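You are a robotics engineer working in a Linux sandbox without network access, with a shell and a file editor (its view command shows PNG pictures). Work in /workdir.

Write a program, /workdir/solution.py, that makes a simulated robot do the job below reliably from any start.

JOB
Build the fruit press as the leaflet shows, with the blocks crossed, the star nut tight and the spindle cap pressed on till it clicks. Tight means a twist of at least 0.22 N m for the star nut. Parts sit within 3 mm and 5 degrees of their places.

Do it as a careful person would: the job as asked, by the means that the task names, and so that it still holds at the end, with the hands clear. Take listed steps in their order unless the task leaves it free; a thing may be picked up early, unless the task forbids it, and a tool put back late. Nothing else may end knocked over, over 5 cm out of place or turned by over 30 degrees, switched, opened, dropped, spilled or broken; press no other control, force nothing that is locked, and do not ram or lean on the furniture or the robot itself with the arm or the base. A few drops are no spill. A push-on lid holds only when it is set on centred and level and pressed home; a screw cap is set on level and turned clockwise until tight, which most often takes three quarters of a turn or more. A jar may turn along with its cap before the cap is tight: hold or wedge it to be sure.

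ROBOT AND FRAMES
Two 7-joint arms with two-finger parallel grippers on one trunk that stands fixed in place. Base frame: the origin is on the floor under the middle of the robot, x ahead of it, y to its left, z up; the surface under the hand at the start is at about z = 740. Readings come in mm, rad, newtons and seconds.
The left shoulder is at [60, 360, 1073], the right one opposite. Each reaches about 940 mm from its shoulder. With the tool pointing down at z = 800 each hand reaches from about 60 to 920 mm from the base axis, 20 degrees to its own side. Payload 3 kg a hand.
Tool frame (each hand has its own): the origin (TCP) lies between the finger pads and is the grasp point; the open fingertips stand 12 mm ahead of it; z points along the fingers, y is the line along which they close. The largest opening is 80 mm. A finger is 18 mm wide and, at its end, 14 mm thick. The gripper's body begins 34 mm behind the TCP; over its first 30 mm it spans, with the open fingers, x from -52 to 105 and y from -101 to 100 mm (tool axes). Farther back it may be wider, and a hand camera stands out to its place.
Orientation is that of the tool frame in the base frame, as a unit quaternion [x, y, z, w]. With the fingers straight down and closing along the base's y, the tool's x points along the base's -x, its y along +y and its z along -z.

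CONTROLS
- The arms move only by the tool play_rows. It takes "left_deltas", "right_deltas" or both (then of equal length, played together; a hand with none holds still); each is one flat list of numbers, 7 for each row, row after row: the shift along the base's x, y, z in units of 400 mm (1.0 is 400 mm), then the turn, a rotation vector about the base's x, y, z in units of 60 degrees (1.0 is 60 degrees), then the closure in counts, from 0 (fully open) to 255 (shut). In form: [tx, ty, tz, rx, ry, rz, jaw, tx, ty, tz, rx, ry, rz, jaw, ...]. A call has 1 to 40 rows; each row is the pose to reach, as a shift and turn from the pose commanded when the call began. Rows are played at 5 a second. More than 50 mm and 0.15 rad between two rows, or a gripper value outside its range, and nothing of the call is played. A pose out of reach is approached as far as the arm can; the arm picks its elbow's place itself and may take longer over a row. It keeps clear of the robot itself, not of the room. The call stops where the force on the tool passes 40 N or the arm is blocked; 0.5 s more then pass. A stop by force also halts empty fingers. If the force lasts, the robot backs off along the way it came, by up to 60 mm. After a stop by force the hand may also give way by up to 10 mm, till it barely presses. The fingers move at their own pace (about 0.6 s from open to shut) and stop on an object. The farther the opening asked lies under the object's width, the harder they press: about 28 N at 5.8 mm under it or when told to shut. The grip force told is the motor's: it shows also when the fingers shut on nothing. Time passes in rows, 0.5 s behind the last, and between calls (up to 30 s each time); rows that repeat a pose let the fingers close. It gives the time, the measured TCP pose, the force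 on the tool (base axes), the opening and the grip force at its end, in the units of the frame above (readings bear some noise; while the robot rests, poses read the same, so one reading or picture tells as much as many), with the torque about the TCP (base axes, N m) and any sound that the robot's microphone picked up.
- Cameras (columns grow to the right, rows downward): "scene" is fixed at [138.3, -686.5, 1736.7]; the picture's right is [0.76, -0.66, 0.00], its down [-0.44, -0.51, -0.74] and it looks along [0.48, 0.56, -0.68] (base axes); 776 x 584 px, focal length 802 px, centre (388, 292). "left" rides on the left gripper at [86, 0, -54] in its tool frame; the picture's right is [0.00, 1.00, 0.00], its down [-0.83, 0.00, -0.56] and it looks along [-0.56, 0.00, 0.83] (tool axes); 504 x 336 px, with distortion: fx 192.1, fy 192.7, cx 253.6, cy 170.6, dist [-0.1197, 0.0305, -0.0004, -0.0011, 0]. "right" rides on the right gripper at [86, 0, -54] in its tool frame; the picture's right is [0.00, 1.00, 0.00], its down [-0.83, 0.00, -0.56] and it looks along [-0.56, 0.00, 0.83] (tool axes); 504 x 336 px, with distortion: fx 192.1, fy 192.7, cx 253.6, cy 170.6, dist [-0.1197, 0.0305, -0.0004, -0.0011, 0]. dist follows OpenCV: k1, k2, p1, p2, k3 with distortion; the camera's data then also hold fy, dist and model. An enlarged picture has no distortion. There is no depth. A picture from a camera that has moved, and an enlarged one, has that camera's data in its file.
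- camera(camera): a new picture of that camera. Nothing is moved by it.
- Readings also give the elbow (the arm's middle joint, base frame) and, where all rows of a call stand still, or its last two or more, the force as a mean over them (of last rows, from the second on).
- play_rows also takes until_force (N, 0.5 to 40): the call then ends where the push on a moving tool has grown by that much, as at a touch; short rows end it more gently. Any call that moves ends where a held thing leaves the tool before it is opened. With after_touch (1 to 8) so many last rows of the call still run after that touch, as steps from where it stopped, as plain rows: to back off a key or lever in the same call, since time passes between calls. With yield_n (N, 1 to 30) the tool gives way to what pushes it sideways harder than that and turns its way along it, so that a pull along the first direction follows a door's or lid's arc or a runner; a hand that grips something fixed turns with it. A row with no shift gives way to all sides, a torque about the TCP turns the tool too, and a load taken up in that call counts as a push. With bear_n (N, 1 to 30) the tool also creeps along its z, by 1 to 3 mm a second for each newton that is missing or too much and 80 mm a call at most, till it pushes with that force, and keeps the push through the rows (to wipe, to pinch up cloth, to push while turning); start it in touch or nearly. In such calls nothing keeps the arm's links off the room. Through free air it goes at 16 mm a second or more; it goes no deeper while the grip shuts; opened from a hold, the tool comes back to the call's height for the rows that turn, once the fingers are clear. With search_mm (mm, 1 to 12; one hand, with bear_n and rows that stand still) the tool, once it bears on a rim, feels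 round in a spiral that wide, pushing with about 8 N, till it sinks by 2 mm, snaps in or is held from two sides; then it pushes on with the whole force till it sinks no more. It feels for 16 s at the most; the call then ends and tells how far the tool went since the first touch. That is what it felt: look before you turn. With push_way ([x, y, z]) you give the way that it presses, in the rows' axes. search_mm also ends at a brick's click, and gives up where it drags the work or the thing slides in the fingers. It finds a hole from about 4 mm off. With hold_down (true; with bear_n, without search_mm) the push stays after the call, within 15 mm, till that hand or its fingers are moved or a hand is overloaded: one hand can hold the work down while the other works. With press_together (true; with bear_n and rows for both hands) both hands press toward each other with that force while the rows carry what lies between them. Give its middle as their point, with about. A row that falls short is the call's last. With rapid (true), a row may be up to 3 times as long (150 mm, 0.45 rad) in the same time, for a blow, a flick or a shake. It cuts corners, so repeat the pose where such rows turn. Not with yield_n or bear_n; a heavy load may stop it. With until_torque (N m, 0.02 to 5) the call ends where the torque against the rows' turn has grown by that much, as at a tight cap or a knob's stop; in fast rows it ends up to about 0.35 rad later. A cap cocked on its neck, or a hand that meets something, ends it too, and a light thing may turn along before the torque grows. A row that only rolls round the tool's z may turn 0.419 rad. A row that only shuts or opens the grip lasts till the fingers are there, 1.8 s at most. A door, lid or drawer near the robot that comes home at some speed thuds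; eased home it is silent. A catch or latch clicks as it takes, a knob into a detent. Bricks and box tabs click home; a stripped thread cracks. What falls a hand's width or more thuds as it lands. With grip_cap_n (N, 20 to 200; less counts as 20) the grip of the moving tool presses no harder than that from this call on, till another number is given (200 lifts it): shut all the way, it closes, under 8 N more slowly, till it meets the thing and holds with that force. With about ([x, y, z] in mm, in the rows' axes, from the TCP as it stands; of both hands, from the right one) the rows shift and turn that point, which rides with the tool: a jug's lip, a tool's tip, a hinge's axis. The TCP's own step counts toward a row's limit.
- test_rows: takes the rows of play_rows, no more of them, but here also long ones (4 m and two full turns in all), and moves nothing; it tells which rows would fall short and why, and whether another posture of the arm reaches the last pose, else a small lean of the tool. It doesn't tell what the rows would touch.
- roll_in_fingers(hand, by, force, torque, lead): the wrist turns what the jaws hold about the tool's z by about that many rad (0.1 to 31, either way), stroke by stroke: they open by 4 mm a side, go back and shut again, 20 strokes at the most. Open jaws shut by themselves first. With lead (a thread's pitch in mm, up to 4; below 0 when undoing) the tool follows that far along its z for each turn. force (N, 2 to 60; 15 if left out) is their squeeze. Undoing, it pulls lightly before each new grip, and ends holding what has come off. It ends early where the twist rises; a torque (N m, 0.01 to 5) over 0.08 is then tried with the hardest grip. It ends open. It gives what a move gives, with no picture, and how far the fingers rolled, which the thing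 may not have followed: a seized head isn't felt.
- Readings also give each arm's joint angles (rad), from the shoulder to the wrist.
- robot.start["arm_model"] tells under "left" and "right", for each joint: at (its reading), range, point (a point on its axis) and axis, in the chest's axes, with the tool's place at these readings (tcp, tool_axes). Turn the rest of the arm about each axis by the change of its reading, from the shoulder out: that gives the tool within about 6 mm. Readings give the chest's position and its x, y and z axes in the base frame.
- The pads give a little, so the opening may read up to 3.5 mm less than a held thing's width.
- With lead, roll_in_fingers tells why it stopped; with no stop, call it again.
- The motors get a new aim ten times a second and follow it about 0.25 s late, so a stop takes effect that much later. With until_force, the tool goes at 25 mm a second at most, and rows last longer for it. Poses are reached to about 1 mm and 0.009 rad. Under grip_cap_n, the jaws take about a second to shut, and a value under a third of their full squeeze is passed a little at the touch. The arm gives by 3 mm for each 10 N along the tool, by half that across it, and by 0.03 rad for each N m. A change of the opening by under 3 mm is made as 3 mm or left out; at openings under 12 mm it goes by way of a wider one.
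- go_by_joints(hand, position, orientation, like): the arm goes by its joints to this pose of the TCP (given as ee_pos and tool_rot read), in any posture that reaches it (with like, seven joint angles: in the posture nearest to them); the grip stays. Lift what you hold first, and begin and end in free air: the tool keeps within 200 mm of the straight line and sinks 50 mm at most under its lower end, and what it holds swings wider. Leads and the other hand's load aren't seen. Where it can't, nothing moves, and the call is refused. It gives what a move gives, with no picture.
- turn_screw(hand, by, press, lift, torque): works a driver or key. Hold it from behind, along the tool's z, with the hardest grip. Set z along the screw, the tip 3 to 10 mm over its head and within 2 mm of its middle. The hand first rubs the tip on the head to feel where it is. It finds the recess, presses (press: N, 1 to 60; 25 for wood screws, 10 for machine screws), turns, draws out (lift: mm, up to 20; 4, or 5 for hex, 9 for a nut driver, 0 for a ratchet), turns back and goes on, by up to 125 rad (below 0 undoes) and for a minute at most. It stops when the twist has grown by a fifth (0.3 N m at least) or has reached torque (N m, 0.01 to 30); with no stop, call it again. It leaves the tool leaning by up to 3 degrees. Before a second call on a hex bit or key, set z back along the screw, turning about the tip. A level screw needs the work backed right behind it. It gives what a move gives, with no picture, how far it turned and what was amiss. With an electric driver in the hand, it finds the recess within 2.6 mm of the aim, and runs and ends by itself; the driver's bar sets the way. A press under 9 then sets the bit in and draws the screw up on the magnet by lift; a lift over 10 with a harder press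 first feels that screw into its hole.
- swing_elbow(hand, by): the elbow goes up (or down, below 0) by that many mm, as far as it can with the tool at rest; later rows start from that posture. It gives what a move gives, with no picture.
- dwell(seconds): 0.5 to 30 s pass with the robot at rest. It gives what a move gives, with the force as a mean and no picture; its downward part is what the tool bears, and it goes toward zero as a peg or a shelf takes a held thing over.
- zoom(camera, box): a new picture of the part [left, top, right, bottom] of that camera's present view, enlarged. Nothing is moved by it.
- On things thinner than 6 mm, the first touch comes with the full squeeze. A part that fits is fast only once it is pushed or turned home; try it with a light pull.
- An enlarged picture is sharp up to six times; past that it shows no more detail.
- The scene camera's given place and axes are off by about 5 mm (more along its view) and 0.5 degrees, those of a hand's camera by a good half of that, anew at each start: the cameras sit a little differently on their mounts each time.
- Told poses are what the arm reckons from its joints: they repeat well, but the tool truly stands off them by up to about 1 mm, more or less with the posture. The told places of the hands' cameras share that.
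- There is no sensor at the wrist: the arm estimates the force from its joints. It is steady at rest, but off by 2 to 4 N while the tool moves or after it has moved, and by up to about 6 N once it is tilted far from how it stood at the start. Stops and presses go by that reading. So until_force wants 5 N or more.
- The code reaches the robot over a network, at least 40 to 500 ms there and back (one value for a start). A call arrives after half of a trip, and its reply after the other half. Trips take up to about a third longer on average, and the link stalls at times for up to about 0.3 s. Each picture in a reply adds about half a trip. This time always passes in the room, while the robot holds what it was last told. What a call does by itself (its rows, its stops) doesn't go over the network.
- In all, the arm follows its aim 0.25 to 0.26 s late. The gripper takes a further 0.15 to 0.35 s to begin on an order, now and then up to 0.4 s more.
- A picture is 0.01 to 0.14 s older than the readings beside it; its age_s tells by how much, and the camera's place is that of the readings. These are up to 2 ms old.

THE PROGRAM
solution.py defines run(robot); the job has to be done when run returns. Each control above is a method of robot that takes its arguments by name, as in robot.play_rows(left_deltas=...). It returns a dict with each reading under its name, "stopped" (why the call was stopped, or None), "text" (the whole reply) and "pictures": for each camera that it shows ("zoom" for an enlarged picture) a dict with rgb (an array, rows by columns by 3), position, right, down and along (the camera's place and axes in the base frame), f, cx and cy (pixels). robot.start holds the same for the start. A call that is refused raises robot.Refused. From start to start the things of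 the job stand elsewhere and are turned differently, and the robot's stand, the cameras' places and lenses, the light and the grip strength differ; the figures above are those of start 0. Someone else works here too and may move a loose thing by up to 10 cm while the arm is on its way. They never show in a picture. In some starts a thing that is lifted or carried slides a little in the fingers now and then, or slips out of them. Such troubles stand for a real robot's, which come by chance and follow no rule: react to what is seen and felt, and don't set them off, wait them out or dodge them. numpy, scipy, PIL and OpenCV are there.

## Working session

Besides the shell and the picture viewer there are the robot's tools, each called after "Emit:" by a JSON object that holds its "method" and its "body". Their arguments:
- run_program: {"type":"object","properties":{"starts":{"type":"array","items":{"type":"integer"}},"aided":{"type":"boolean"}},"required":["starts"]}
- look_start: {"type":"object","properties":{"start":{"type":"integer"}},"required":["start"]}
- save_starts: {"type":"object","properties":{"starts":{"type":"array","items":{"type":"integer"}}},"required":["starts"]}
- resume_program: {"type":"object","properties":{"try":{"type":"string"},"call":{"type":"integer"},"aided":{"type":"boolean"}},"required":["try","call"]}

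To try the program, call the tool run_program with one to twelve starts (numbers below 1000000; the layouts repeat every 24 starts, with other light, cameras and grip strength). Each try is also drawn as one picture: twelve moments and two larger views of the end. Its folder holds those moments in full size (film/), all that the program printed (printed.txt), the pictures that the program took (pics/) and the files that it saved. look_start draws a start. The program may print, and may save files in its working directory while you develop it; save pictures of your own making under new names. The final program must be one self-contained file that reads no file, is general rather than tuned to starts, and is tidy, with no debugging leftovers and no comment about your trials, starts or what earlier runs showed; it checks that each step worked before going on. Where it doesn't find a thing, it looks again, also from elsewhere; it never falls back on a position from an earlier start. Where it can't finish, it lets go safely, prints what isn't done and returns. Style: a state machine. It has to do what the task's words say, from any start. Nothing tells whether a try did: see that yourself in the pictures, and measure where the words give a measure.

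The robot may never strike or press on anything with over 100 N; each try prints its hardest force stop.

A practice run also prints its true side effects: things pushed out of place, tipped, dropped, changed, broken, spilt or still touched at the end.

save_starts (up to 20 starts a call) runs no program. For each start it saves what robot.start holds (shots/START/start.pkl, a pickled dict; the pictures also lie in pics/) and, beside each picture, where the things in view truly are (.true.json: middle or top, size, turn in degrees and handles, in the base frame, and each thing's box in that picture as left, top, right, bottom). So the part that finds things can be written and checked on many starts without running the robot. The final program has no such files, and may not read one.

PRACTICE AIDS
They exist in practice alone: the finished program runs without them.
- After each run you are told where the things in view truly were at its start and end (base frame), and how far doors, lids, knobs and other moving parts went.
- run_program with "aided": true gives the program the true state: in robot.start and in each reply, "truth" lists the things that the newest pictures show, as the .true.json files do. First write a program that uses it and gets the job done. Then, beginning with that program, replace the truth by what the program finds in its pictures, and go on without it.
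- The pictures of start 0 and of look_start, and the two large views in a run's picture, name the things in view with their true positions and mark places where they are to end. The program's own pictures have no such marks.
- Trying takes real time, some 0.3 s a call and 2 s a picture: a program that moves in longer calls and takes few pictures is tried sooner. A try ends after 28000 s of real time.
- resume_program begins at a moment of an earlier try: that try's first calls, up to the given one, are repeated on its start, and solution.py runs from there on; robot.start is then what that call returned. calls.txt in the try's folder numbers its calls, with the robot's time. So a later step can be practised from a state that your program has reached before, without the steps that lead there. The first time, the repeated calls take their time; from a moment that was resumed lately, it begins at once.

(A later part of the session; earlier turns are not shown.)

```bash
cd /workdir; cat src/e_parts.py src/f_bench.py
```

```text
# ---------------------------------------------------------------------------------------------
# The parts and the leaflet's steps

@dataclass(eq=False)
class Grip:
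    tool: np.ndarray        # the TCP in the part's axes
    width: float            # of the part between the pads
    slack: float            # how much wider the jaws stand open round it
    cost: float = 0.0
    builds: bool = True     # False for a grip that only serves to set the part aside

    def __post_init__(self):
        self.skin = apply(self.tool, hand_skin(min(self.width + self.slack, FULL_OPENING)))


def low_tool(x, yaw, lean, gap=2.0):
    """The hand's pose whose fingertips reach down to that gap over the surface."""
    return hand_pose((x, 0, gap + 12 * np.cos(lean) + 9 * abs(np.sin(lean))), yaw, lean)


@dataclass(eq=False)
class Lie:
    """A way to rest on a level surface."""
    pose: np.ndarray        # of the part, from the spot of the surface under its middle
    period: float           # the turn after which it looks the same; 0 if it is round
    slant: float = 0.0      # how far it is tipped while it is laid down


@dataclass(eq=False)
class Kind:
    name: str
    shape: Shape
    period: float           # as in its upright lie
    least: float            # the score that a sighting needs
    grips: list = field(default_factory=list)
    spots: np.ndarray = None        # where its colour shows
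    tint: callable = None           # tells from the colours there whether it can be this kind
    toppled: list = field(default_factory=list)     # its lies besides the upright one

    def __post_init__(self):
        self.skin, self.lies = self.shape.skin(), [Lie(np.eye(4), self.period), *self.toppled]
        self.shifting_grips = []        # which only serve to move it while it lies toppled
        for lie in self.toppled:
            length, width, height = np.ptp(apply(lie.pose, self.shape.bounds), axis=0)
            self.shifting_grips += [Grip(inv(lie.pose) @ low_tool(x, yaw, rad(lean), max(1.5, height - 20)), width, 12, 1.0, False)
                                    for x in (0, -25)[:1 + (length > 60)] for yaw in (0, PI) for lean in (0, 25)]

    def twins(self, where):
        """All poses that stand for the same place."""
        return [where @ upright((0, 0, 0), turn) for turn in np.arange(0, 2 * PI - 1e-6, self.period or rad(10))]


def redness(colours):
    red, green, blue = np.moveaxis(colours, -1, 0)
    return (red - green - 1.2 * abs(green - blue)) / (red + green + blue + 30)


def is_red(colours):
    return np.median(redness(colours)) > 0.07


def is_warm(colours):
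    red, green, blue = np.median(colours, axis=0)
    return red > 1.15 * blue and red > 0.9 * green and green > 0.9 * blue


def is_dotted(colours):
    return colours.mean(1).std() > 0.06 * colours.mean() and np.median(redness(colours)) < 0.05


def is_black(colours):
    colour = np.median(colours, axis=0)
    return colour.max() < 85 and np.ptp(colour) < 8 + 0.3 * colour.max()


def low_grips(width, slack, yaw=0.0, ahead=0.0, cost=0.0, builds=True):
    return [Grip(upright((0, 0, 0), yaw) @ low_tool(ahead, 0, lean), width, slack, cost + extra, builds and lean >= 0)
            for lean, extra in zip(rad([-25, 0, 15, 28, 40]), (0.6, 0.3, 0.0, 0.1, 0.3))]


def raising_grips(lie, width, gap):
    """Grips near either end of a lying stave, by which it can be stood up."""
    return [Grip(inv(lie.pose) @ low_tool(-28, yaw, rad(lean), gap), width, 12, 2.0, builds=False)
            for yaw, lean in ((0, -28), (PI, 45))]


STAVE_FLAT = Lie(pose((40, 0, 4.05), (0, -PI / 2, 0)) @ upright((0, 0, 0), PI / 2), PI)
STAVE_ON_EDGE = Lie(pose((40, 0, 14.05), (0, -PI / 2, 0)), PI)
STAVE_REVERSED = pose((0, 0, 80), (PI, 0, 0))
CAP_UPTURNED = Lie(pose((0, 0, 18.5), (0, PI, 0)), 0)
CAP_ON_SIDE = Lie(pose((9.25, 0, 11.1), (0, -PI / 2, 0)), 2 * PI, slant=rad(-10))

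FRAME_KIND = Kind("frame", FRAME, PI / 5, 0.6,
                  [Grip(upright((SLOT_RADIUS, 0, 0), yaw) @ hand_pose((2, 0, 107), 0, rad(45)), 13.6, 12) for yaw in (PI / 2, -PI / 2)])
RACK_KIND = Kind("rack", RACK, 2 * PI, 0.45)
FULL_RACK = Kind("rack", LOADED_RACK, 2 * PI, 0.5, [], at_height(rectangle(-170, -100, -80, 80), 0), is_warm)
DRAIN = Kind("drain plate", drain_shape(), 0, 0.55, [Grip(hand_pose((3, 0, 20.5), 0, rad(38)), 25.4, 10)],
             at_height(np.vstack([circle(radius, 20) for radius in (20, 27, 34, 41)]), 4), is_dotted)
HALF_PLATE = Kind("half plate", half_plate_shape(), 2 * PI, 0.7,
                  [Grip(hand_pose((0, 23.5, 47), PI / 2, rad(15)), 21.8, 5),
                   *(Grip(hand_pose((0, 30, 42), yaw, rad(lean)), width, 12, builds=False) for lean in (0, 20, 35)
                     for yaw, width in ((0, 28.2), (PI / 2, 21.8), (PI, 28.2), (-PI / 2, 21.8)))],
                  at_height([(30, 8), (-30, 8), (25, 25), (-25, 25)], 11.8), is_warm)
STAVE = Kind("stave", stave_shape(), PI, 0.55,
             [Grip(hand_pose((3, 0, 77), 0, rad(38)), 8, 8), Grip(hand_pose((0, 4, 74), PI / 2, rad(38)), 28.1, 10, 2.0, False),
              *raising_grips(STAVE_FLAT, 28.1, 1.5), *raising_grips(STAVE_ON_EDGE, 8, 7.0)],
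             np.array([(x, 0, z) for x in (-7, 7) for z in (40, 55, 70)], float), is_warm, [STAVE_FLAT, STAVE_ON_EDGE])
BLOCK = Kind("block", block_shape(), PI, 0.72,
             [Grip(hand_pose((12, 0, 20), 0, rad(25)), 30, 7),
              *(Grip(hand_pose((0, 0, 17), 0, rad(lean)), 30, 12, builds=False) for lean in (0, 35))],
             at_height([(x, y) for x in (-35, -20, 20, 35) for y in (-7, 7)], 18), is_warm)
WASHER = Kind("washer", washer_shape(), 0, 0.76, low_grips(32.2, 12) + low_grips(32.2, 12, ahead=8, cost=0.5, builds=False)[2:],
              at_height(circle(12, 12), 10), is_warm)
NUT = Kind("star nut", nut_shape(), PI / 2, 0.66,
           low_grips(57.8, 10) + low_grips(45.9, 10, PI / 4, ahead=19, cost=0.5, builds=False)[2:]
           + low_grips(13, 10, ahead=27, cost=1.0, builds=False),
           at_height(np.vstack([circle(radius, 4, -PI / 4, 7 * PI / 4) for radius in (11, 17, 23)]), 17), is_red)
CAP = Kind("spindle cap", cap_shape(), 0, 0.72,
           low_grips(22.2, 12) + [Grip(hand_pose((0, 0, z), 0, rad(lean)) @ shift(z=-7.5), 22.2, 12, 2.0, builds)
                                  for z, lean, builds in ((9.5, 60, True), (8.0, 150, False))],
           at_height(circle(4, 8), 12), is_black, [CAP_UPTURNED, CAP_ON_SIDE])


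@dataclass(eq=False)
class Step:
    number: int             # in the leaflet; steps of one number may be taken in any order
    kind: Kind
    seat: np.ndarray        # the part's pose in the frame's axes
    entry: float            # height of the part's foot where the frame begins to guide it
    slide: float = 0.0      # the last bit of the way, which the fingers can't follow
    bow: tuple = ()         # lifts on the way down and how far along its y the part swerves there


STEPS = [
    Step(2, DRAIN, shift(z=FLOOR), SPINDLE_TOP, slide=31.0),
    *(Step(3, HALF_PLATE, upright((0, 0, FLOOR + 4), yaw), RING_TOP, bow=((26, 0), (20, 2), (11, 2), (7, 0.3)))
      for yaw in (0, PI)),
    *(Step(4, STAVE, upright((0, 0, FLOOR), angle) @ upright((SLOT_RADIUS, 0, 0), PI / 2), RING_TOP)
      for angle in np.arange(10) * PI / 5),
    Step(5, BLOCK, upright((0, 0, 110.0), PI / 2), SPINDLE_TOP),
    Step(6, BLOCK, shift(z=128.0), SPINDLE_TOP),
    Step(7, WASHER, shift(z=146.0), SPINDLE_TOP),
    NUT_STEP := Step(8, NUT, shift(z=167.0), SPINDLE_TOP),
    CAP_STEP := Step(9, CAP, shift(z=178.0), SPINDLE_TOP),
]
KINDS = list(dict.fromkeys(step.kind for step in STEPS))
WRENCH = Grip(hand_pose((0, 0, 16), PI / 4), 35.7, 24)      # the pads lie between the star nut's arms
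NUT_HOME, LEAD = 156.0, 2.0


@dataclass(eq=False)
class Thing:
    kind: Kind
    pose: np.ndarray        # None while it is sought
    doubtful: bool = False  # it may be tipped, or not be there at all
    examined: bool = False  # from several sides, where it lies now
    shunned: list = field(default_factory=list)     # poses of the hand that failed to take it

    @property
    def middle(self):
        return apply(self.pose, self.kind.shape.bounds.mean(0))

    @property
    def is_round(self):
        return not self.kind.period and abs(self.pose[2, 2]) > 0.8


@dataclass(eq=False)
class Fitted:
    """A part that is built in and goes where the frame goes."""
    kind: Kind
    frame: Thing
    seat: np.ndarray

    @property
    def pose(self):
        return self.frame.pose @ self.seat


# ---------------------------------------------------------------------------------------------
# The bench: what stands where

TABLE, BOARD = 740.0, 750.0
FINE, COARSE = Plan((360, -720), (1060, 760), 1.0), Plan((480, -600), (1000, 640), 2.0)


def disc(radius):
    return cv2.getStructuringElement(cv2.MORPH_ELLIPSE, (2 * round(radius) + 1,) * 2)


class Relief:
    """How high the given things reach over each spot of the table."""

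    MARGINS = (0, 1, 3, 6, 12)

    def __init__(self, things):
        heights = np.full(FINE.x.shape, TABLE, np.float32)
        pieces = [apply(thing.pose, np.vstack([at_height(corners, z) for z in levels]))
                  for thing in things for corners, *levels in thing.kind.shape.pieces]
        for corners in sorted(pieces, key=lambda corners: corners[:, 2].max()):
            outline = np.round(16 * (corners[:, :2] - FINE.low) / FINE.cell)[:, ::-1].astype(np.int32)
            cv2.fillConvexPoly(heights, cv2.convexHull(outline), float(corners[:, 2].max()), shift=4)
        self.grown = {margin: cv2.dilate(heights, disc(margin)) for margin in self.MARGINS}

    def height(self, points, margin=0):
        return self.grown[margin][FINE.cells(points)]

    def overlap(self, points, margin):
        """How far the points have to rise to clear everything that is within the margin sideways."""
        return float((self.height(points, margin) - points[:, 2]).max())

    def crowding(self, points):
        """0 for points that have room, more for tight ones and infinite for those that touch."""
        for margin, cost in ((12, 0.0), (6, 0.3), (3, 0.8), (1, 2.0), (0, 4.0)):
            if self.overlap(points, margin) < 0:
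                return cost
        return np.inf


class Bench:
    """The frame, the rack, the loose parts and the ones built in."""

    def __init__(self):
        self.frame, self.rack = Thing(FRAME_KIND, None), Thing(RACK_KIND, None)
        self.loose = []
        self.built = {}                                 # step: fitted part
        self.vanished = []                              # things as they were last thought to stand
        self.tight = self.clicked = False
        self.room = np.zeros(COARSE.x.shape)            # how far bare surface extends round each spot

    @property
    def front(self):
        """How near to the robot the table is known to come."""
        return apply(self.rack.pose, RACK.bounds)[:, 0].min() - 10

    def press(self):
        return [] if self.frame.pose is None else [self.frame, *self.built.values()]

    def things(self, without=None):
        things = [*([] if without is self.frame else self.press()), self.rack, *self.loose]
        return [thing for thing in things if thing is not without and thing.pose is not None]

    def forget(self, thing):
        if thing in self.loose:
            self.loose.remove(thing)
        self.vanished.append(Thing(thing.kind, thing.pose))
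        thing.pose = None

    def relief(self, without=None):
        return Relief(self.things(without))

    def screens(self, point, without=None, within=220.0):
        return [(thing.kind.shape, thing.pose) for thing in self.things(without)
                if norm((place_of(thing.pose) - point)[:2]) < within]

    def next_steps(self):
        """The open steps of the lowest number."""
        steps = [step for step in STEPS if step not in self.built]
        return [step for step in steps if step.number == steps[0].number]

    def lacking(self, kind):
        needed = sum(step.kind is kind and step not in self.built for step in STEPS)
        return needed - sum(thing.kind is kind for thing in self.loose)

    def note_room(self, view):
        """Marks the surface that this view from above shows without any edge."""
        points = COARSE.points(TABLE + 4)
        flat = np.log(sample(view.image, view.pixels(points), cv2.BORDER_REPLICATE) + 25)
        slope = np.hypot(*(norm(cv2.Sobel(flat, cv2.CV_32F, *order), axis=2) for order in ((1, 0), (0, 1)))) / 8
        bare = (slope < 0.13) & view.sees(points.reshape(-1, 3), margin=4).reshape(slope.shape)
        room = COARSE.cell * cv2.distanceTransform(np.pad(bare, 1).astype(np.uint8), cv2.DIST_L2, 5)[1:-1, 1:-1]
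        self.room = np.maximum(self.room, room)

    def sightings(self, kind, views, count, lie=None, least=None):
        """Where things of this kind seem to rest in that lie, the likeliest first."""
        relief, found, lie = self.relief(), [], lie or kind.lies[0]
        sketch, highest = sketch_of(kind.shape, lie.pose), BOARD + (3 if least is None else 23)
        for view in views:
            for spot in proposals(view, sketch, lie.period, TABLE + 5, count):
                support = BOARD if kind is FULL_RACK else max(relief.height(place_of(spot), 6), TABLE + 2)
                guess, screens = view.at_level(spot, support) @ lie.pose, self.screens(place_of(spot))
                if support > highest or view.sees(apply(guess, kind.shape.points), screens).mean() < 0.6:
                    continue
                sighting = locate(view, kind.shape, guess, 4, 8, 0.08 if lie.period else 0, screens)
                if kind.tint is None or kind.tint(view.colours(apply(sighting.pose, kind.spots))):
                    sighting.pose = view.at_level(sighting.pose @ inv(lie.pose), support) @ lie.pose
                    found.append(sighting)
        return sorted((sighting for sighting in found if sighting.score >= (least or kind.least)), key=lambda s: -s.score)

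    def is_paler_than_rack(self, thing, views):
        points = apply(thing.pose, thing.kind.skin)
        top = points[points[:, 2] > points[:, 2].max() - 0.5]
        top, rack = (top + top.mean(0)) / 2, apply(self.rack.pose, RACK_SPOTS)
        ratios = [np.median(view.colours(top)[:, 1]) / np.median(view.colours(rack[view.sees(rack)])[:, 1] + 1)
                  for view in views if view.sees(top).all() and view.sees(rack).mean() > 0.3]
        return np.median(ratios or 9.0) > 1.35

    def credit(self, thing, views):
        """How well the thing's whole outline shows in the best two views; less where one was sought in vain."""
        middle = thing.middle
        found = [locate(view, thing.kind.shape, thing.pose, 4, 0, 0.05, self.screens(middle))
                 for view in views if view.holds(view.pixels(middle))]
        merits = sorted((sighting.score + sighting.closure) / 2 for sighting in found
                        if sighting.count > 0.5 * max(other.count for other in found))
        doubts = sum(other.kind is thing.kind and norm(other.middle - middle) < 15 for other in self.vanished)
        return np.mean(merits[-2:] or 0.0) - 0.15 * doubts

    def is_vacant(self, thing):
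        points = apply(thing.pose, thing.kind.skin)
        inner = thing.middle + 0.85 * (points - thing.middle)
        return np.mean(self.relief().height(inner) > points[:, 2].min() + 11) < 0.1

    def find_frame(self, views):
        for sighting in self.sightings(FRAME_KIND, views, 2)[:1]:
            def spout_redness(where):
                spout = apply(where, SPOUT)
                seen = [redness(view.colours(spout))[view.sees(spout, [(FRAME, where)], -8)] for view in views]
                return np.concatenate([*seen, [0.0]]).mean()
            self.frame.pose = max(FRAME_KIND.twins(sighting.pose), key=spout_redness)

    def find_rack(self, views):
        """Finds the rack with its staves still in it."""
        for sighting in self.sightings(FULL_RACK, views, 2)[:1]:
            self.rack.pose = max((sighting.pose @ upright((0, 0, 0), turn) for turn in (0, PI)),
                                 key=lambda where: sum(locate(view, RACK, where, 4).evidence for view in views))
            self.loose += [Thing(STAVE, self.rack.pose @ slot) for slot in RACK_SLOTS]

    def find_parts(self, views):
        """Finds parts that stand upright, staves apart."""
        for kind in (DRAIN, HALF_PLATE, BLOCK, NUT, WASHER, CAP):
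            for sighting in self.sightings(kind, views, 6) if self.lacking(kind) else ():
                thing = Thing(kind, sighting.pose, doubtful=bool(self.vanished))
                if self.lacking(kind) and self.is_vacant(thing):
                    self.loose.append(thing)

    def find_stray(self, kind, views):
        """Finds a part that may have fallen, toppled or come to lean on something."""
        things = [Thing(kind, sighting.pose) for lie in kind.lies for sighting in self.sightings(kind, views, 24, lie, 0.4)]
        things = [thing for thing in things if self.is_vacant(thing)]
        if kind is STAVE:
            things += [thing for slot in RACK_SLOTS for thing in [Thing(kind, self.rack.pose @ slot)]
                       if all(norm(other.middle - thing.middle) > 20 for other in self.loose)]
            things = [thing for thing in things if self.is_paler_than_rack(thing, views)]
        credits = [self.credit(thing, views) for thing in things]
        if max(credits, default=0.0) > 0.5:
            self.loose.append(things[np.argmax(credits)])
            self.loose[-1].doubtful = True
```

```bash
cd /workdir; cat src/g_plan.py; sed -n 1,200p src/h_builder.py
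```

```text
# ---------------------------------------------------------------------------------------------
# Planning

HOVER = 60.0
ELBOW_ROOM = 150.0      # round the frame's axis, where no small part should lie
SMALL = (WASHER, NUT, CAP)
UNDERSIDE = FRAME_KIND.skin[FRAME_KIND.skin[:, 2] < 52] + (0, 0, 3)


@dataclass
class Hold:
    """A way to have a hand on a thing at some place."""
    cost: float
    arm: Arm
    grip: Grip
    pose: np.ndarray        # the twin of the thing's pose that the grip refers to


@dataclass
class Job:
    """One thing to be carried to one place."""
    thing: Thing
    arm: Arm
    grip: Grip
    start: np.ndarray       # the twin of the thing's pose that the grip refers to
    target: np.ndarray      # the thing's pose at the end; in the frame's axes if it is built in
    step: Step = None
    cost: float = 0.0
    tries: int = 0
    gaugings: int = 0

    @classmethod
    def joining(cls, thing, take, leave, step=None, axes=np.eye(4)):
        return cls(thing, take.arm, take.grip, take.pose, inv(axes) @ leave.pose, step, take.cost + leave.cost + take.grip.cost)


def cheapest(options):
    return min((option for option in options if option and option.cost < np.inf),
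               key=lambda option: option.cost, default=None)


def hold_at(arm, grip, twins, relief, low=0.0, high=HOVER):
    """The easiest of the twins for this grip, with the hand between these two lifts."""
    tools, best = np.array(twins) @ grip.tool, None
    costs = np.maximum(*(arm.strain(shift(z=lift) @ tools) for lift in (low, high))) + 0.02 * abs(arm.posture(tools)[1] + PI / 2)
    for index in np.argsort(costs):
        if costs[index] < (best.cost if best else np.inf):
            points = np.vstack([apply(twins[index], grip.skin), arm.forearm(tools[index])]) + (0, 0, low)
            best = cheapest([best, Hold(costs[index] + relief.crowding(points), arm, grip, twins[index])])
    return best


def swept(start, goal):
    """Points that the frame's underside passes through when it is drawn from one pose to the other."""
    return np.vstack([apply(start, UNDERSIDE) + share * place_of(goal - start) * (1, 1, 0) for share in np.linspace(0.1, 1, 10)])


class Planner:
    """Chooses hands, grips and places."""

    def __init__(self, bench, arms):
        self.bench, self.arms = bench, arms

    def holds(self, twins, relief, grips, low=0.0, high=HOVER, shunned=()):
        found = []
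        for grip in grips:
            fresh = [twin for twin in twins if all(apart(twin @ grip.tool, tool)[1] > 0.2 for tool in shunned)]
            found += [hold_at(arm, grip, fresh, relief, low, high) for arm in self.arms if fresh]
        return sorted(filter(None, found), key=lambda hold: hold.cost + hold.grip.cost)

    def takes(self, thing, grips=None):
        twins = thing.kind.twins(thing.pose) + (STAVE.twins(thing.pose @ STAVE_REVERSED) if thing.kind is STAVE else [])
        return self.holds(twins, self.bench.relief(without=thing), grips or thing.kind.grips, shunned=thing.shunned)

    def seatings(self, step, frame, relief, grips=None):
        grips = grips or [grip for grip in step.kind.grips if grip.builds]
        return self.holds(step.kind.twins(frame @ step.seat), relief, grips, step.slide, step.entry - step.seat[2, 3] + 25)

    def next_job(self):
        """Builds in a part of the first open step, or else sets one where that can be done."""
        bench, relief, steps = self.bench, self.bench.relief(), self.bench.next_steps()
        seatings = {step: self.seatings(step, bench.frame.pose, relief) for step in steps}
        takes = {thing: self.takes(thing) for thing in bench.loose if thing.kind is steps[0].kind}
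        job = cheapest(Job.joining(thing, take, leave, step, bench.frame.pose)
                       for step in seatings for leave in seatings[step] for thing in takes for take in takes[thing]
                       if take.arm is leave.arm and take.grip is leave.grip)
        if job is None or job.cost > 4.5:
            aside = cheapest(self.set_aside(thing, takes[thing], sum(seatings.values(), [])) for thing in takes)
            job = aside if aside and (job is None or aside.cost + 3 < job.cost) else job
        return job or cheapest(self.into_the_open(thing) for thing in takes if any(seatings.values()))

    def into_the_open(self, thing):
        """A job that moves a toppled thing, as it lies, to where there is room to raise it."""
        kind = thing.kind
        if thing.pose[2, 2] < 0.8 and kind.toppled:
            raising = [Hold(0.0, arm, grip, None) for arm in self.arms for grip in kind.grips]
            return self.set_aside(thing, self.takes(thing, kind.shifting_grips), raising, lies=kind.toppled)
        return None

    def reseat(self, job, grip):
        """Chooses the seat anew for a part that is held in that grip. Tells whether there is one."""
        frame, relief = self.bench.frame.pose, self.bench.relief(without=job.thing)
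        best = cheapest(Job.joining(job.thing, leave, leave, step, frame) for step in self.bench.next_steps()
                        for leave in self.seatings(step, frame, relief, [grip]) if leave.arm is job.arm)
        if best:
            job.step, job.target = best.step, best.target
        return best is not None

    def spare_place(self, job):
        """Where the held thing can be put down on bare surface, or None."""
        relief, kind = self.bench.relief(without=job.thing), job.thing.kind
        places = [upright(spot, yaw) @ lie.pose for spot in self.bare_spots(45, [self.bench.frame.pose])
                  for yaw in np.arange(12) * PI / 6 for lie in kind.lies if norm((spot - place_of(job.target))[:2]) > 50]
        hold = hold_at(job.arm, job.grip, places, relief, 3) if places else None
        return hold and hold.pose

    def wrench_hold(self, nut):
        """The hold on the star nut that allows the longest stroke."""
        holds = [Hold(arm.strain(tool) - arm.clockwise_room(tool), arm, WRENCH, twin)
                 for arm in self.arms for twin in NUT.twins(nut.pose) for tool in [twin @ WRENCH.tool]
                 if arm.strain(shift(z=30) @ tool) < 1]
        if not holds:
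            raise Trouble("no hand can turn the star nut")
        return cheapest(holds)

    def bare_spots(self, radius, frames):
        """Places on the work surface with that much room, away from these poses of the frame."""
        bench, relief = self.bench, self.bench.relief()
        spots = COARSE.points(TABLE + 2)[::10, ::10][bench.room[::10, ::10] > radius + 8]
        spots = spots[(spots[:, 0] > bench.front + radius) & (spots[:, 0] < apply(bench.rack.pose, RACK.bounds)[:, 0].mean() + 40)
                      & (spots[:, 1] > bench.frame.pose[1, 3] - 400) & (spots[:, 1] < bench.rack.pose[1, 3] + 220)]
        spots[:, 2] = np.maximum(relief.height(spots), spots[:, 2])
        around = at_height(np.vstack([circle(share * radius, 12) for share in (0.4, 1.0)]), 1.0)
        return [spot for spot in spots if spot[2] <= BOARD + 2 and relief.overlap(spot + around, 12) < 0
                and all(norm((spot - place_of(frame))[:2]) > 170 for frame in frames)]

    def set_aside(self, thing, takes, sequels, frame=None, lies=None):
        """A job that leaves the thing where a hold like one of the sequels can take it, also once the frame has that pose."""
        frames = [self.bench.frame.pose] + ([] if frame is None else [frame])
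        kind, best = thing.kind, None
        relief = Relief([*self.bench.things(without=thing), Thing(FRAME_KIND, frames[-1])])
        later = {(hold.arm, hold.grip): hold.cost + hold.grip.cost for hold in sequels[::-1]}
        radius = max(np.ptp(apply(lie.pose, kind.skin)[:, :2], axis=0).max() / 2 for lie in lies or kind.lies[:1])
        for spot in self.bare_spots(radius, frames):
            detour = norm(spot - thing.middle) / 1000 + 20 / self.bench.room[COARSE.cells(spot)]
            for lie in lies or [kind.lies[0], *(lie for lie in kind.lies if lie.slant)]:
                for yaw in np.arange(0, lie.period or 0.1, rad(30)):
                    tipped = upright(spot, yaw) @ pose((0, 0, 6 * abs(lie.slant)), (0, lie.slant, 0)) @ lie.pose
                    job = cheapest(leave and Job.joining(thing, take, leave) for take in takes[:4]
                                   for leave in [hold_at(take.arm, take.grip, kind.twins(tipped), relief)])
                    if job and (best is None or job.cost + detour + min(later.values(), default=np.inf) < best.cost):
                        twins = kind.twins(upright(spot, yaw) @ lie.pose)
                        job.cost += detour + min((cost + again.cost for (arm, grip), cost in later.items()
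                                                  if (again := hold_at(arm, grip, twins, relief))), default=np.inf)
                        best = cheapest([best, job])
        return best

    def frame_place(self):
        """Where the frame should be drawn to for the hands to reach all of it, and to have room beside it."""
        bench, here = self.bench, self.bench.frame.pose
        moves = lattice(-np.arange(0, 221, 10), span(42, 7))[:, :3]
        moves = moves[abs(moves[:, 1]) <= -0.6 * moves[:, 0]]
        places = np.array([shift(*move) @ here for move in moves])
        small = [thing for thing in bench.loose if thing.kind in SMALL]
        relief = Relief([thing for thing in bench.things(without=bench.frame) if thing not in small])
        tracks = apply(here, at_height(FEET, 0)) + np.linspace(0, 1, 12)[:, None, None, None] * moves[:, None]
        room = bench.room[COARSE.cells(tracks)]
        for thing, reach in [(bench.frame, 112), *((thing, 60) for thing in small)]:
            room[norm((tracks - place_of(thing.pose))[..., :2], axis=-1) < reach] = 30
        room = room.min((0, 2))
        slant = wrap(np.arctan2(moves[:, 1], moves[:, 0]) - yaw_of(here), FRAME_KIND.period)
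        costs = norm(moves, axis=1) / 400 * (1 + 3 * abs(slant)) - np.minimum(room, 30) / 30
        costs += [relief.crowding(swept(here, place)) for place in places]
        costs[(room < 16) | (tracks[-1, ..., 0].min(1) < bench.front + 10)] = np.inf
        costs[~moves.any(1)] = -1.5
        for kind in (HALF_PLATE, STAVE, BLOCK):
            grip, parts = kind.grips[0], [thing.pose for thing in bench.loose if thing.kind is kind]
            if not parts:
                continue
            arm = min(self.arms, key=lambda arm: norm(place_of(np.mean(parts, axis=0)) - arm.shoulder))
            hands = np.vstack([apply(min(kind.twins(part), key=lambda twin: arm.posture(twin @ grip.tool)[0]), grip.skin)
                               for part in parts])
            gaps = KDTree(hands[hands[:, 2] < TABLE + 150, :2]).query(place_of(places)[:, :2])[0]
            costs += np.maximum(0, 80 - gaps) / 3
            for step in STEPS:
                if step.kind is kind and step not in bench.built:
                    tools = np.array([places @ twin @ grip.tool for twin in kind.twins(step.seat)])
                    strains = np.maximum(*(arm.strain(shift(8, 0, lift) @ tools) for lift in (0, 75))).min(0)
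                    costs += 0.3 * np.minimum(strains, 5) ** 2
        places = places[np.argsort(costs)[:min(30, np.isfinite(costs).sum()) or 1]]
        return next((place for place in places if self.leaves_in_reach(place, small)), places[0])

    def leaves_in_reach(self, frame, things):
        """Whether those of the things that needn't make way can still be taken once the press is built at that pose."""
        press = [Thing(FRAME_KIND, frame), *(Thing(STAVE, frame @ step.seat) for step in STEPS if step.kind is STAVE)]
        relief = Relief([self.bench.rack, *press])
        return all(self.holds(thing.kind.twins(thing.pose), relief, thing.kind.grips) for thing in things
                   if norm((thing.middle - place_of(frame))[:2]) > ELBOW_ROOM)

    def arranging_job(self, goal):
        """Clears the frame's way of small parts, then draws the frame to the goal; None once it is there."""
        bench, frame = self.bench, self.bench.frame
        way = place_of(goal - frame.pose) * (1, 1, 0)
        if way[0] > -15:
            return None
        for thing in bench.loose:
            if thing.kind in SMALL and (norm((thing.middle - place_of(goal))[:2]) <= ELBOW_ROOM
                                        or Relief([thing]).overlap(swept(frame.pose, goal), 12) > 0):
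                step = next(step for step in STEPS if step.kind is thing.kind)
                job = self.set_aside(thing, self.takes(thing), self.seatings(step, goal, Relief([])), goal)
                if job:
                    return job
        near, far = Relief([thing for thing in bench.things() if thing is not frame]), bench.relief(without=frame)
        jobs = []
        for twin in FRAME_KIND.twins(frame.pose):
            slant = abs(wrap(yaw_of(twin) - np.arctan2(way[1], way[0])))
            for take in self.holds([twin], near, FRAME_KIND.grips) if slant < rad(40) else ():
                leave = hold_at(take.arm, take.grip, [shift(*way) @ twin], far)
                if leave:
                    grip = Grip(inv(frame.pose) @ twin @ take.grip.tool, take.grip.width, take.grip.slack)
                    cost = take.cost + leave.cost + 4 * slant
                    jobs.append(Job(frame, take.arm, grip, frame.pose, shift(*way) @ frame.pose, cost=cost))
        return cheapest(jobs)


# ---------------------------------------------------------------------------------------------
# The state machine

class State(Enum):
    SURVEY = auto()
    CHOOSE = auto()
    CALIBRATE = auto()
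    EXAMINE = auto()
    PICK = auto()
    SLIDE = auto()
    GAUGE = auto()
    SET_DOWN = auto()
    INSERT = auto()
    VERIFY = auto()
    TIGHTEN = auto()
    PRESS = auto()
    RECOVER = auto()
    INSPECT = auto()
    LEAVE = auto()
    DONE = auto()


LOOKOUTS = [[("left", 660, 400), ("left", 660, 130), ("right", 660, -130), ("right", 660, -380)],
            [("left", 790, 400), ("left", 790, 130)],
            [("left", 570, 400), ("left", 570, 130)],
            [("right", 790, -130), ("right", 790, -380), ("right", 570, -130), ("right", 570, -380)]]
CALIBRATION_POSES = [(-170, 34), (-185, 8), (-115, 18), (-55, 0), (0, -18), (55, 0)]    # turn and lean, degrees
FRAME_OUTLINE = np.vstack([at_height(circle(68, 12), RING_TOP), (0, 0, SPINDLE_TOP)])
NUDGES = [(0, -1.3), (0, 1.3), (1.3, 0), (-1.3, 0)]                                     # in the axes of a part that sticks
CLEAR_HEIGHT = 1010.0


class Builder:
    def __init__(self, robot):
        self.robot = robot
        self.arms = {side: Arm(robot, side) for side in ("left", "right")}
        self.bench = Bench()
        self.planner = Planner(self.bench, list(self.arms.values()))
        self.frame_goal = None
        self.arranged = False
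        self.job = None
        self.held = None            # pose of the job's thing in the tool, while the jaws hold it
        self.grasp_width = None     # how wide the jaws stood when that pose was found
        self.suspect = None         # the thing to be examined
        self.trouble = None
        self.patience = 30          # how many more setbacks and detours are put up with
        self.surveys = self.strokes = 0
        self.state = State.SURVEY

    def run(self):
        while self.state is not State.DONE:
            try:
                self.state = getattr(self, self.state.name.lower())()
            except (Trouble, self.robot.Refused) as trouble:
                print(f"{self.state.name.lower()}: {trouble}")
                self.trouble = trouble
                self.patience -= 1
                self.state = State.RECOVER if self.patience > -8 else State.DONE
        self.report()

    def report(self):
        bench = self.bench
        undone = [f"a {step.kind.name} is not in place" for step in STEPS if step not in bench.built]
        undone += ["the star nut is not tight"] * (not bench.tight) + ["the cap has not clicked"] * (not bench.clicked)
        print("Not done: " + "; ".join(undone) if undone else "The fruit press is built.")

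    # Moving about

    def travel(self, arm, goal):
        """Up, across and down to the goal, clear of all that is known."""
        if arm.is_twisted:
            arm.swing()
        load = self.job.thing if self.held is not None and arm is self.job.arm else None
        relief, start = self.bench.relief(without=load), arm.tool
        skin = hand_skin(arm.opening) if load is None else np.vstack([hand_skin(arm.width), apply(self.held, load.kind.skin)])
        level, margin = 0.0, 15 if load is None else 25
        for step in (start, *arm.between(start, goal, pace=15.0)):
            points = np.vstack([apply(step, skin), arm.forearm(step)])
            level = max(level, step[2, 3] + max(relief.overlap(points, 12), TABLE + 20 - points[:, 2].min()) + margin)
        if start[2, 3] < level:
            arm.go(shift(z=level - start[2, 3]) @ start)
        arm.cruise(shift(z=max(0.0, level - goal[2, 3])) @ goal)
        if goal[2, 3] < level:
            arm.go(goal)

    def take_turn(self, arm):
        """Gets the other arm out of the way."""
        other = self.other(arm)
        if apart(other.tool, other.rest)[0] > 30:
            other.swing(other.rest)

    def other(self, arm):
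        return next(other for other in self.arms.values() if other is not arm)

    def let_go(self):
        self.job.arm.set_opening(self.job.grip.width + self.job.grip.slack)
        self.held = None

    def calibrated(self):
        return all(arm.calibrated for arm in self.arms.values())

    def grasp(self):
        """The grip that the hand really has."""
        return Grip(inv(self.held), self.job.grip.width, self.job.grip.slack)

    def holds(self, thing):
        return self.held is not None and thing is self.job.thing

    # Looking

    def sight(self, view, thing, reach, rise, screens=()):
        """Brings the pose of a resting thing up to date."""
        kind, shape, guess = thing.kind, thing.kind.shape, thing.pose
        screens = [*screens, *((other.kind.shape, other.pose) for other in self.bench.things()
                               if other is not thing and not self.holds(other) and apart(other.pose, guess)[0] < 220)]
        twist = 0.0 if thing.is_round else min(0.2, reach / 50)
        sighting = locate(view, shape, guess, reach, rise, twist, screens, 4 if reach > 5 else 1)
        if kind is CAP and reach > 5:
            spot = upright((*thing.middle[:2], apply(guess, kind.skin)[:, 2].min()))
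            other = max((locate(view, shape, spot @ lie.pose, reach, 3, lie.period / 2, screens, 3) for lie in kind.lies
                         if lie.period or abs(lie.pose[2, 2] - guess[2, 2]) > 0.5), key=lambda found: found.evidence)
            sighting = other if other.evidence > sighting.evidence + 3 else sighting
        if sighting.score < 0.75 * kind.least:
            raise Trouble(f"the {kind.name} doesn't show where it was", suspect=thing)
        thing.pose = sighting.pose

    def look_at(self, arm, thing, reach, rise, screens=()):
        outline = FRAME_OUTLINE if thing.kind is FRAME_KIND else thing.kind.shape.bounds
        points = apply(thing.pose, outline)
        view = arm.look(np.vstack([points + reach + 3, points - reach - 3]), least=45.0)
        self.sight(view, thing, reach, rise, screens)
        return view

    def has_slid(self, view):
        """Whether there are signs that the held thing isn't in the jaws as it was."""
        job, shape, guess = self.job, self.job.thing.kind.shape, view.tool @ self.held
        screens = [(part.kind.shape, part.pose) for part in self.bench.press()]
        kept = fit([view], shape, guess, view.tool, (0.7, 0.5, 0.7, 0.005, 0.01, 0.005), screens)
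        slid = search([view], shape, guess, view.tool, lattice(x=span(7, 0.7), z=span(7, 0.7), ry=span(0.24, 0.03)),
                      (1.5, 0.7, 1.5, 0.01, 0.03, 0.01), screens)
        signs = kept.score < 0.58 or slid.evidence - kept.evidence > 0.1 * slid.count or abs(job.arm.width - self.grasp_width) > 0.35
        return signs and job.gaugings < job.tries + 2

    def sight_seat(self, view, part, lifts, twist):
        """Finds how high a part sits on the spindle or in its slot, and how it is turned. Tells if it shows at all."""
        shape, axes = part.kind.shape, part.pose
        screens = [(other.kind.shape, other.pose) for other in self.bench.press() if other is not part]
        spread = (0.15, 0.15, 2, 0.003, 0.003, 0.03 if twist else 1e-5)
        sighting = fit([view], shape, axes, axes, spread, screens)
        found = search([view], shape, axes, axes, lattice(z=np.arange(*lifts, 0.5), rz=span(twist, 0.02)), spread, screens, 2)
        if found.score > sighting.score + (0.1 if sighting.score > 0.7 else 0.0):
            sighting = found
        change = inv(axes) @ sighting.pose
        part.seat = part.seat @ upright((0, 0, change[2, 3]), yaw_of(change))
        return sighting.score > 0.35

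    def look_over_seat(self, reach):
        """A view of the frame and the held part, and whether enough of the frame shows to bring its pose up to date."""
        arm, shape, frame = self.job.arm, self.job.thing.kind.shape, self.bench.frame
        view = arm.look(np.vstack([apply(frame.pose, FRAME_OUTLINE), apply(arm.tool @ self.held, shape.bounds)]))
        screens = [(shape, view.tool @ self.held)]
        frame_shows = len(view.edges_of(FRAME, frame.pose, screens)[0]) > 100
        if frame_shows:
            self.sight(view, frame, reach, 2, screens)
        return view, frame_shows

    def over_seat(self, lift, aside=(0, 0)):
        """The tool's pose that has the held part so far over its seat, and so far aside in its own axes."""
        return self.bench.frame.pose @ self.job.target @ shift(*aside, lift) @ inv(self.held)

    def lift_over(self, goal):
        return self.job.arm.tool[2, 3] - goal[2, 3]

    # States

    def survey(self):
        """Looks over the table from above till all that is needed is found; each time from other spots."""
        bench, views, searched = self.bench, [], 0
        nudge = turned((min(self.surveys, 1) * 35, 0), 2.4 * self.surveys)
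        self.surveys += 1
        bench.room[:] = 0
        for lookouts in LOOKOUTS:
            for side, *spot in lookouts:
                arm = self.arms[side]
                self.take_turn(arm)
                if self.held is None:
                    arm.opening = FULL_OPENING
                self.travel(arm, arm.vantage(np.append(spot + nudge, TABLE), PI, rad(34), 400))
                views.append(arm.look(apply(arm.tool @ CAMERA_IN_TOOL, [(-300, -270, 400), (300, 170, 400)])))
                bench.note_room(views[-1])
            if bench.frame.pose is None:
                bench.find_frame(views)
            if bench.frame.pose is None:
                continue
            if not self.calibrated():
                return State.CALIBRATE
            if bench.rack.pose is None:
                bench.find_rack(views)
            if bench.rack.pose is not None:
                bench.find_parts(views[searched:])
```

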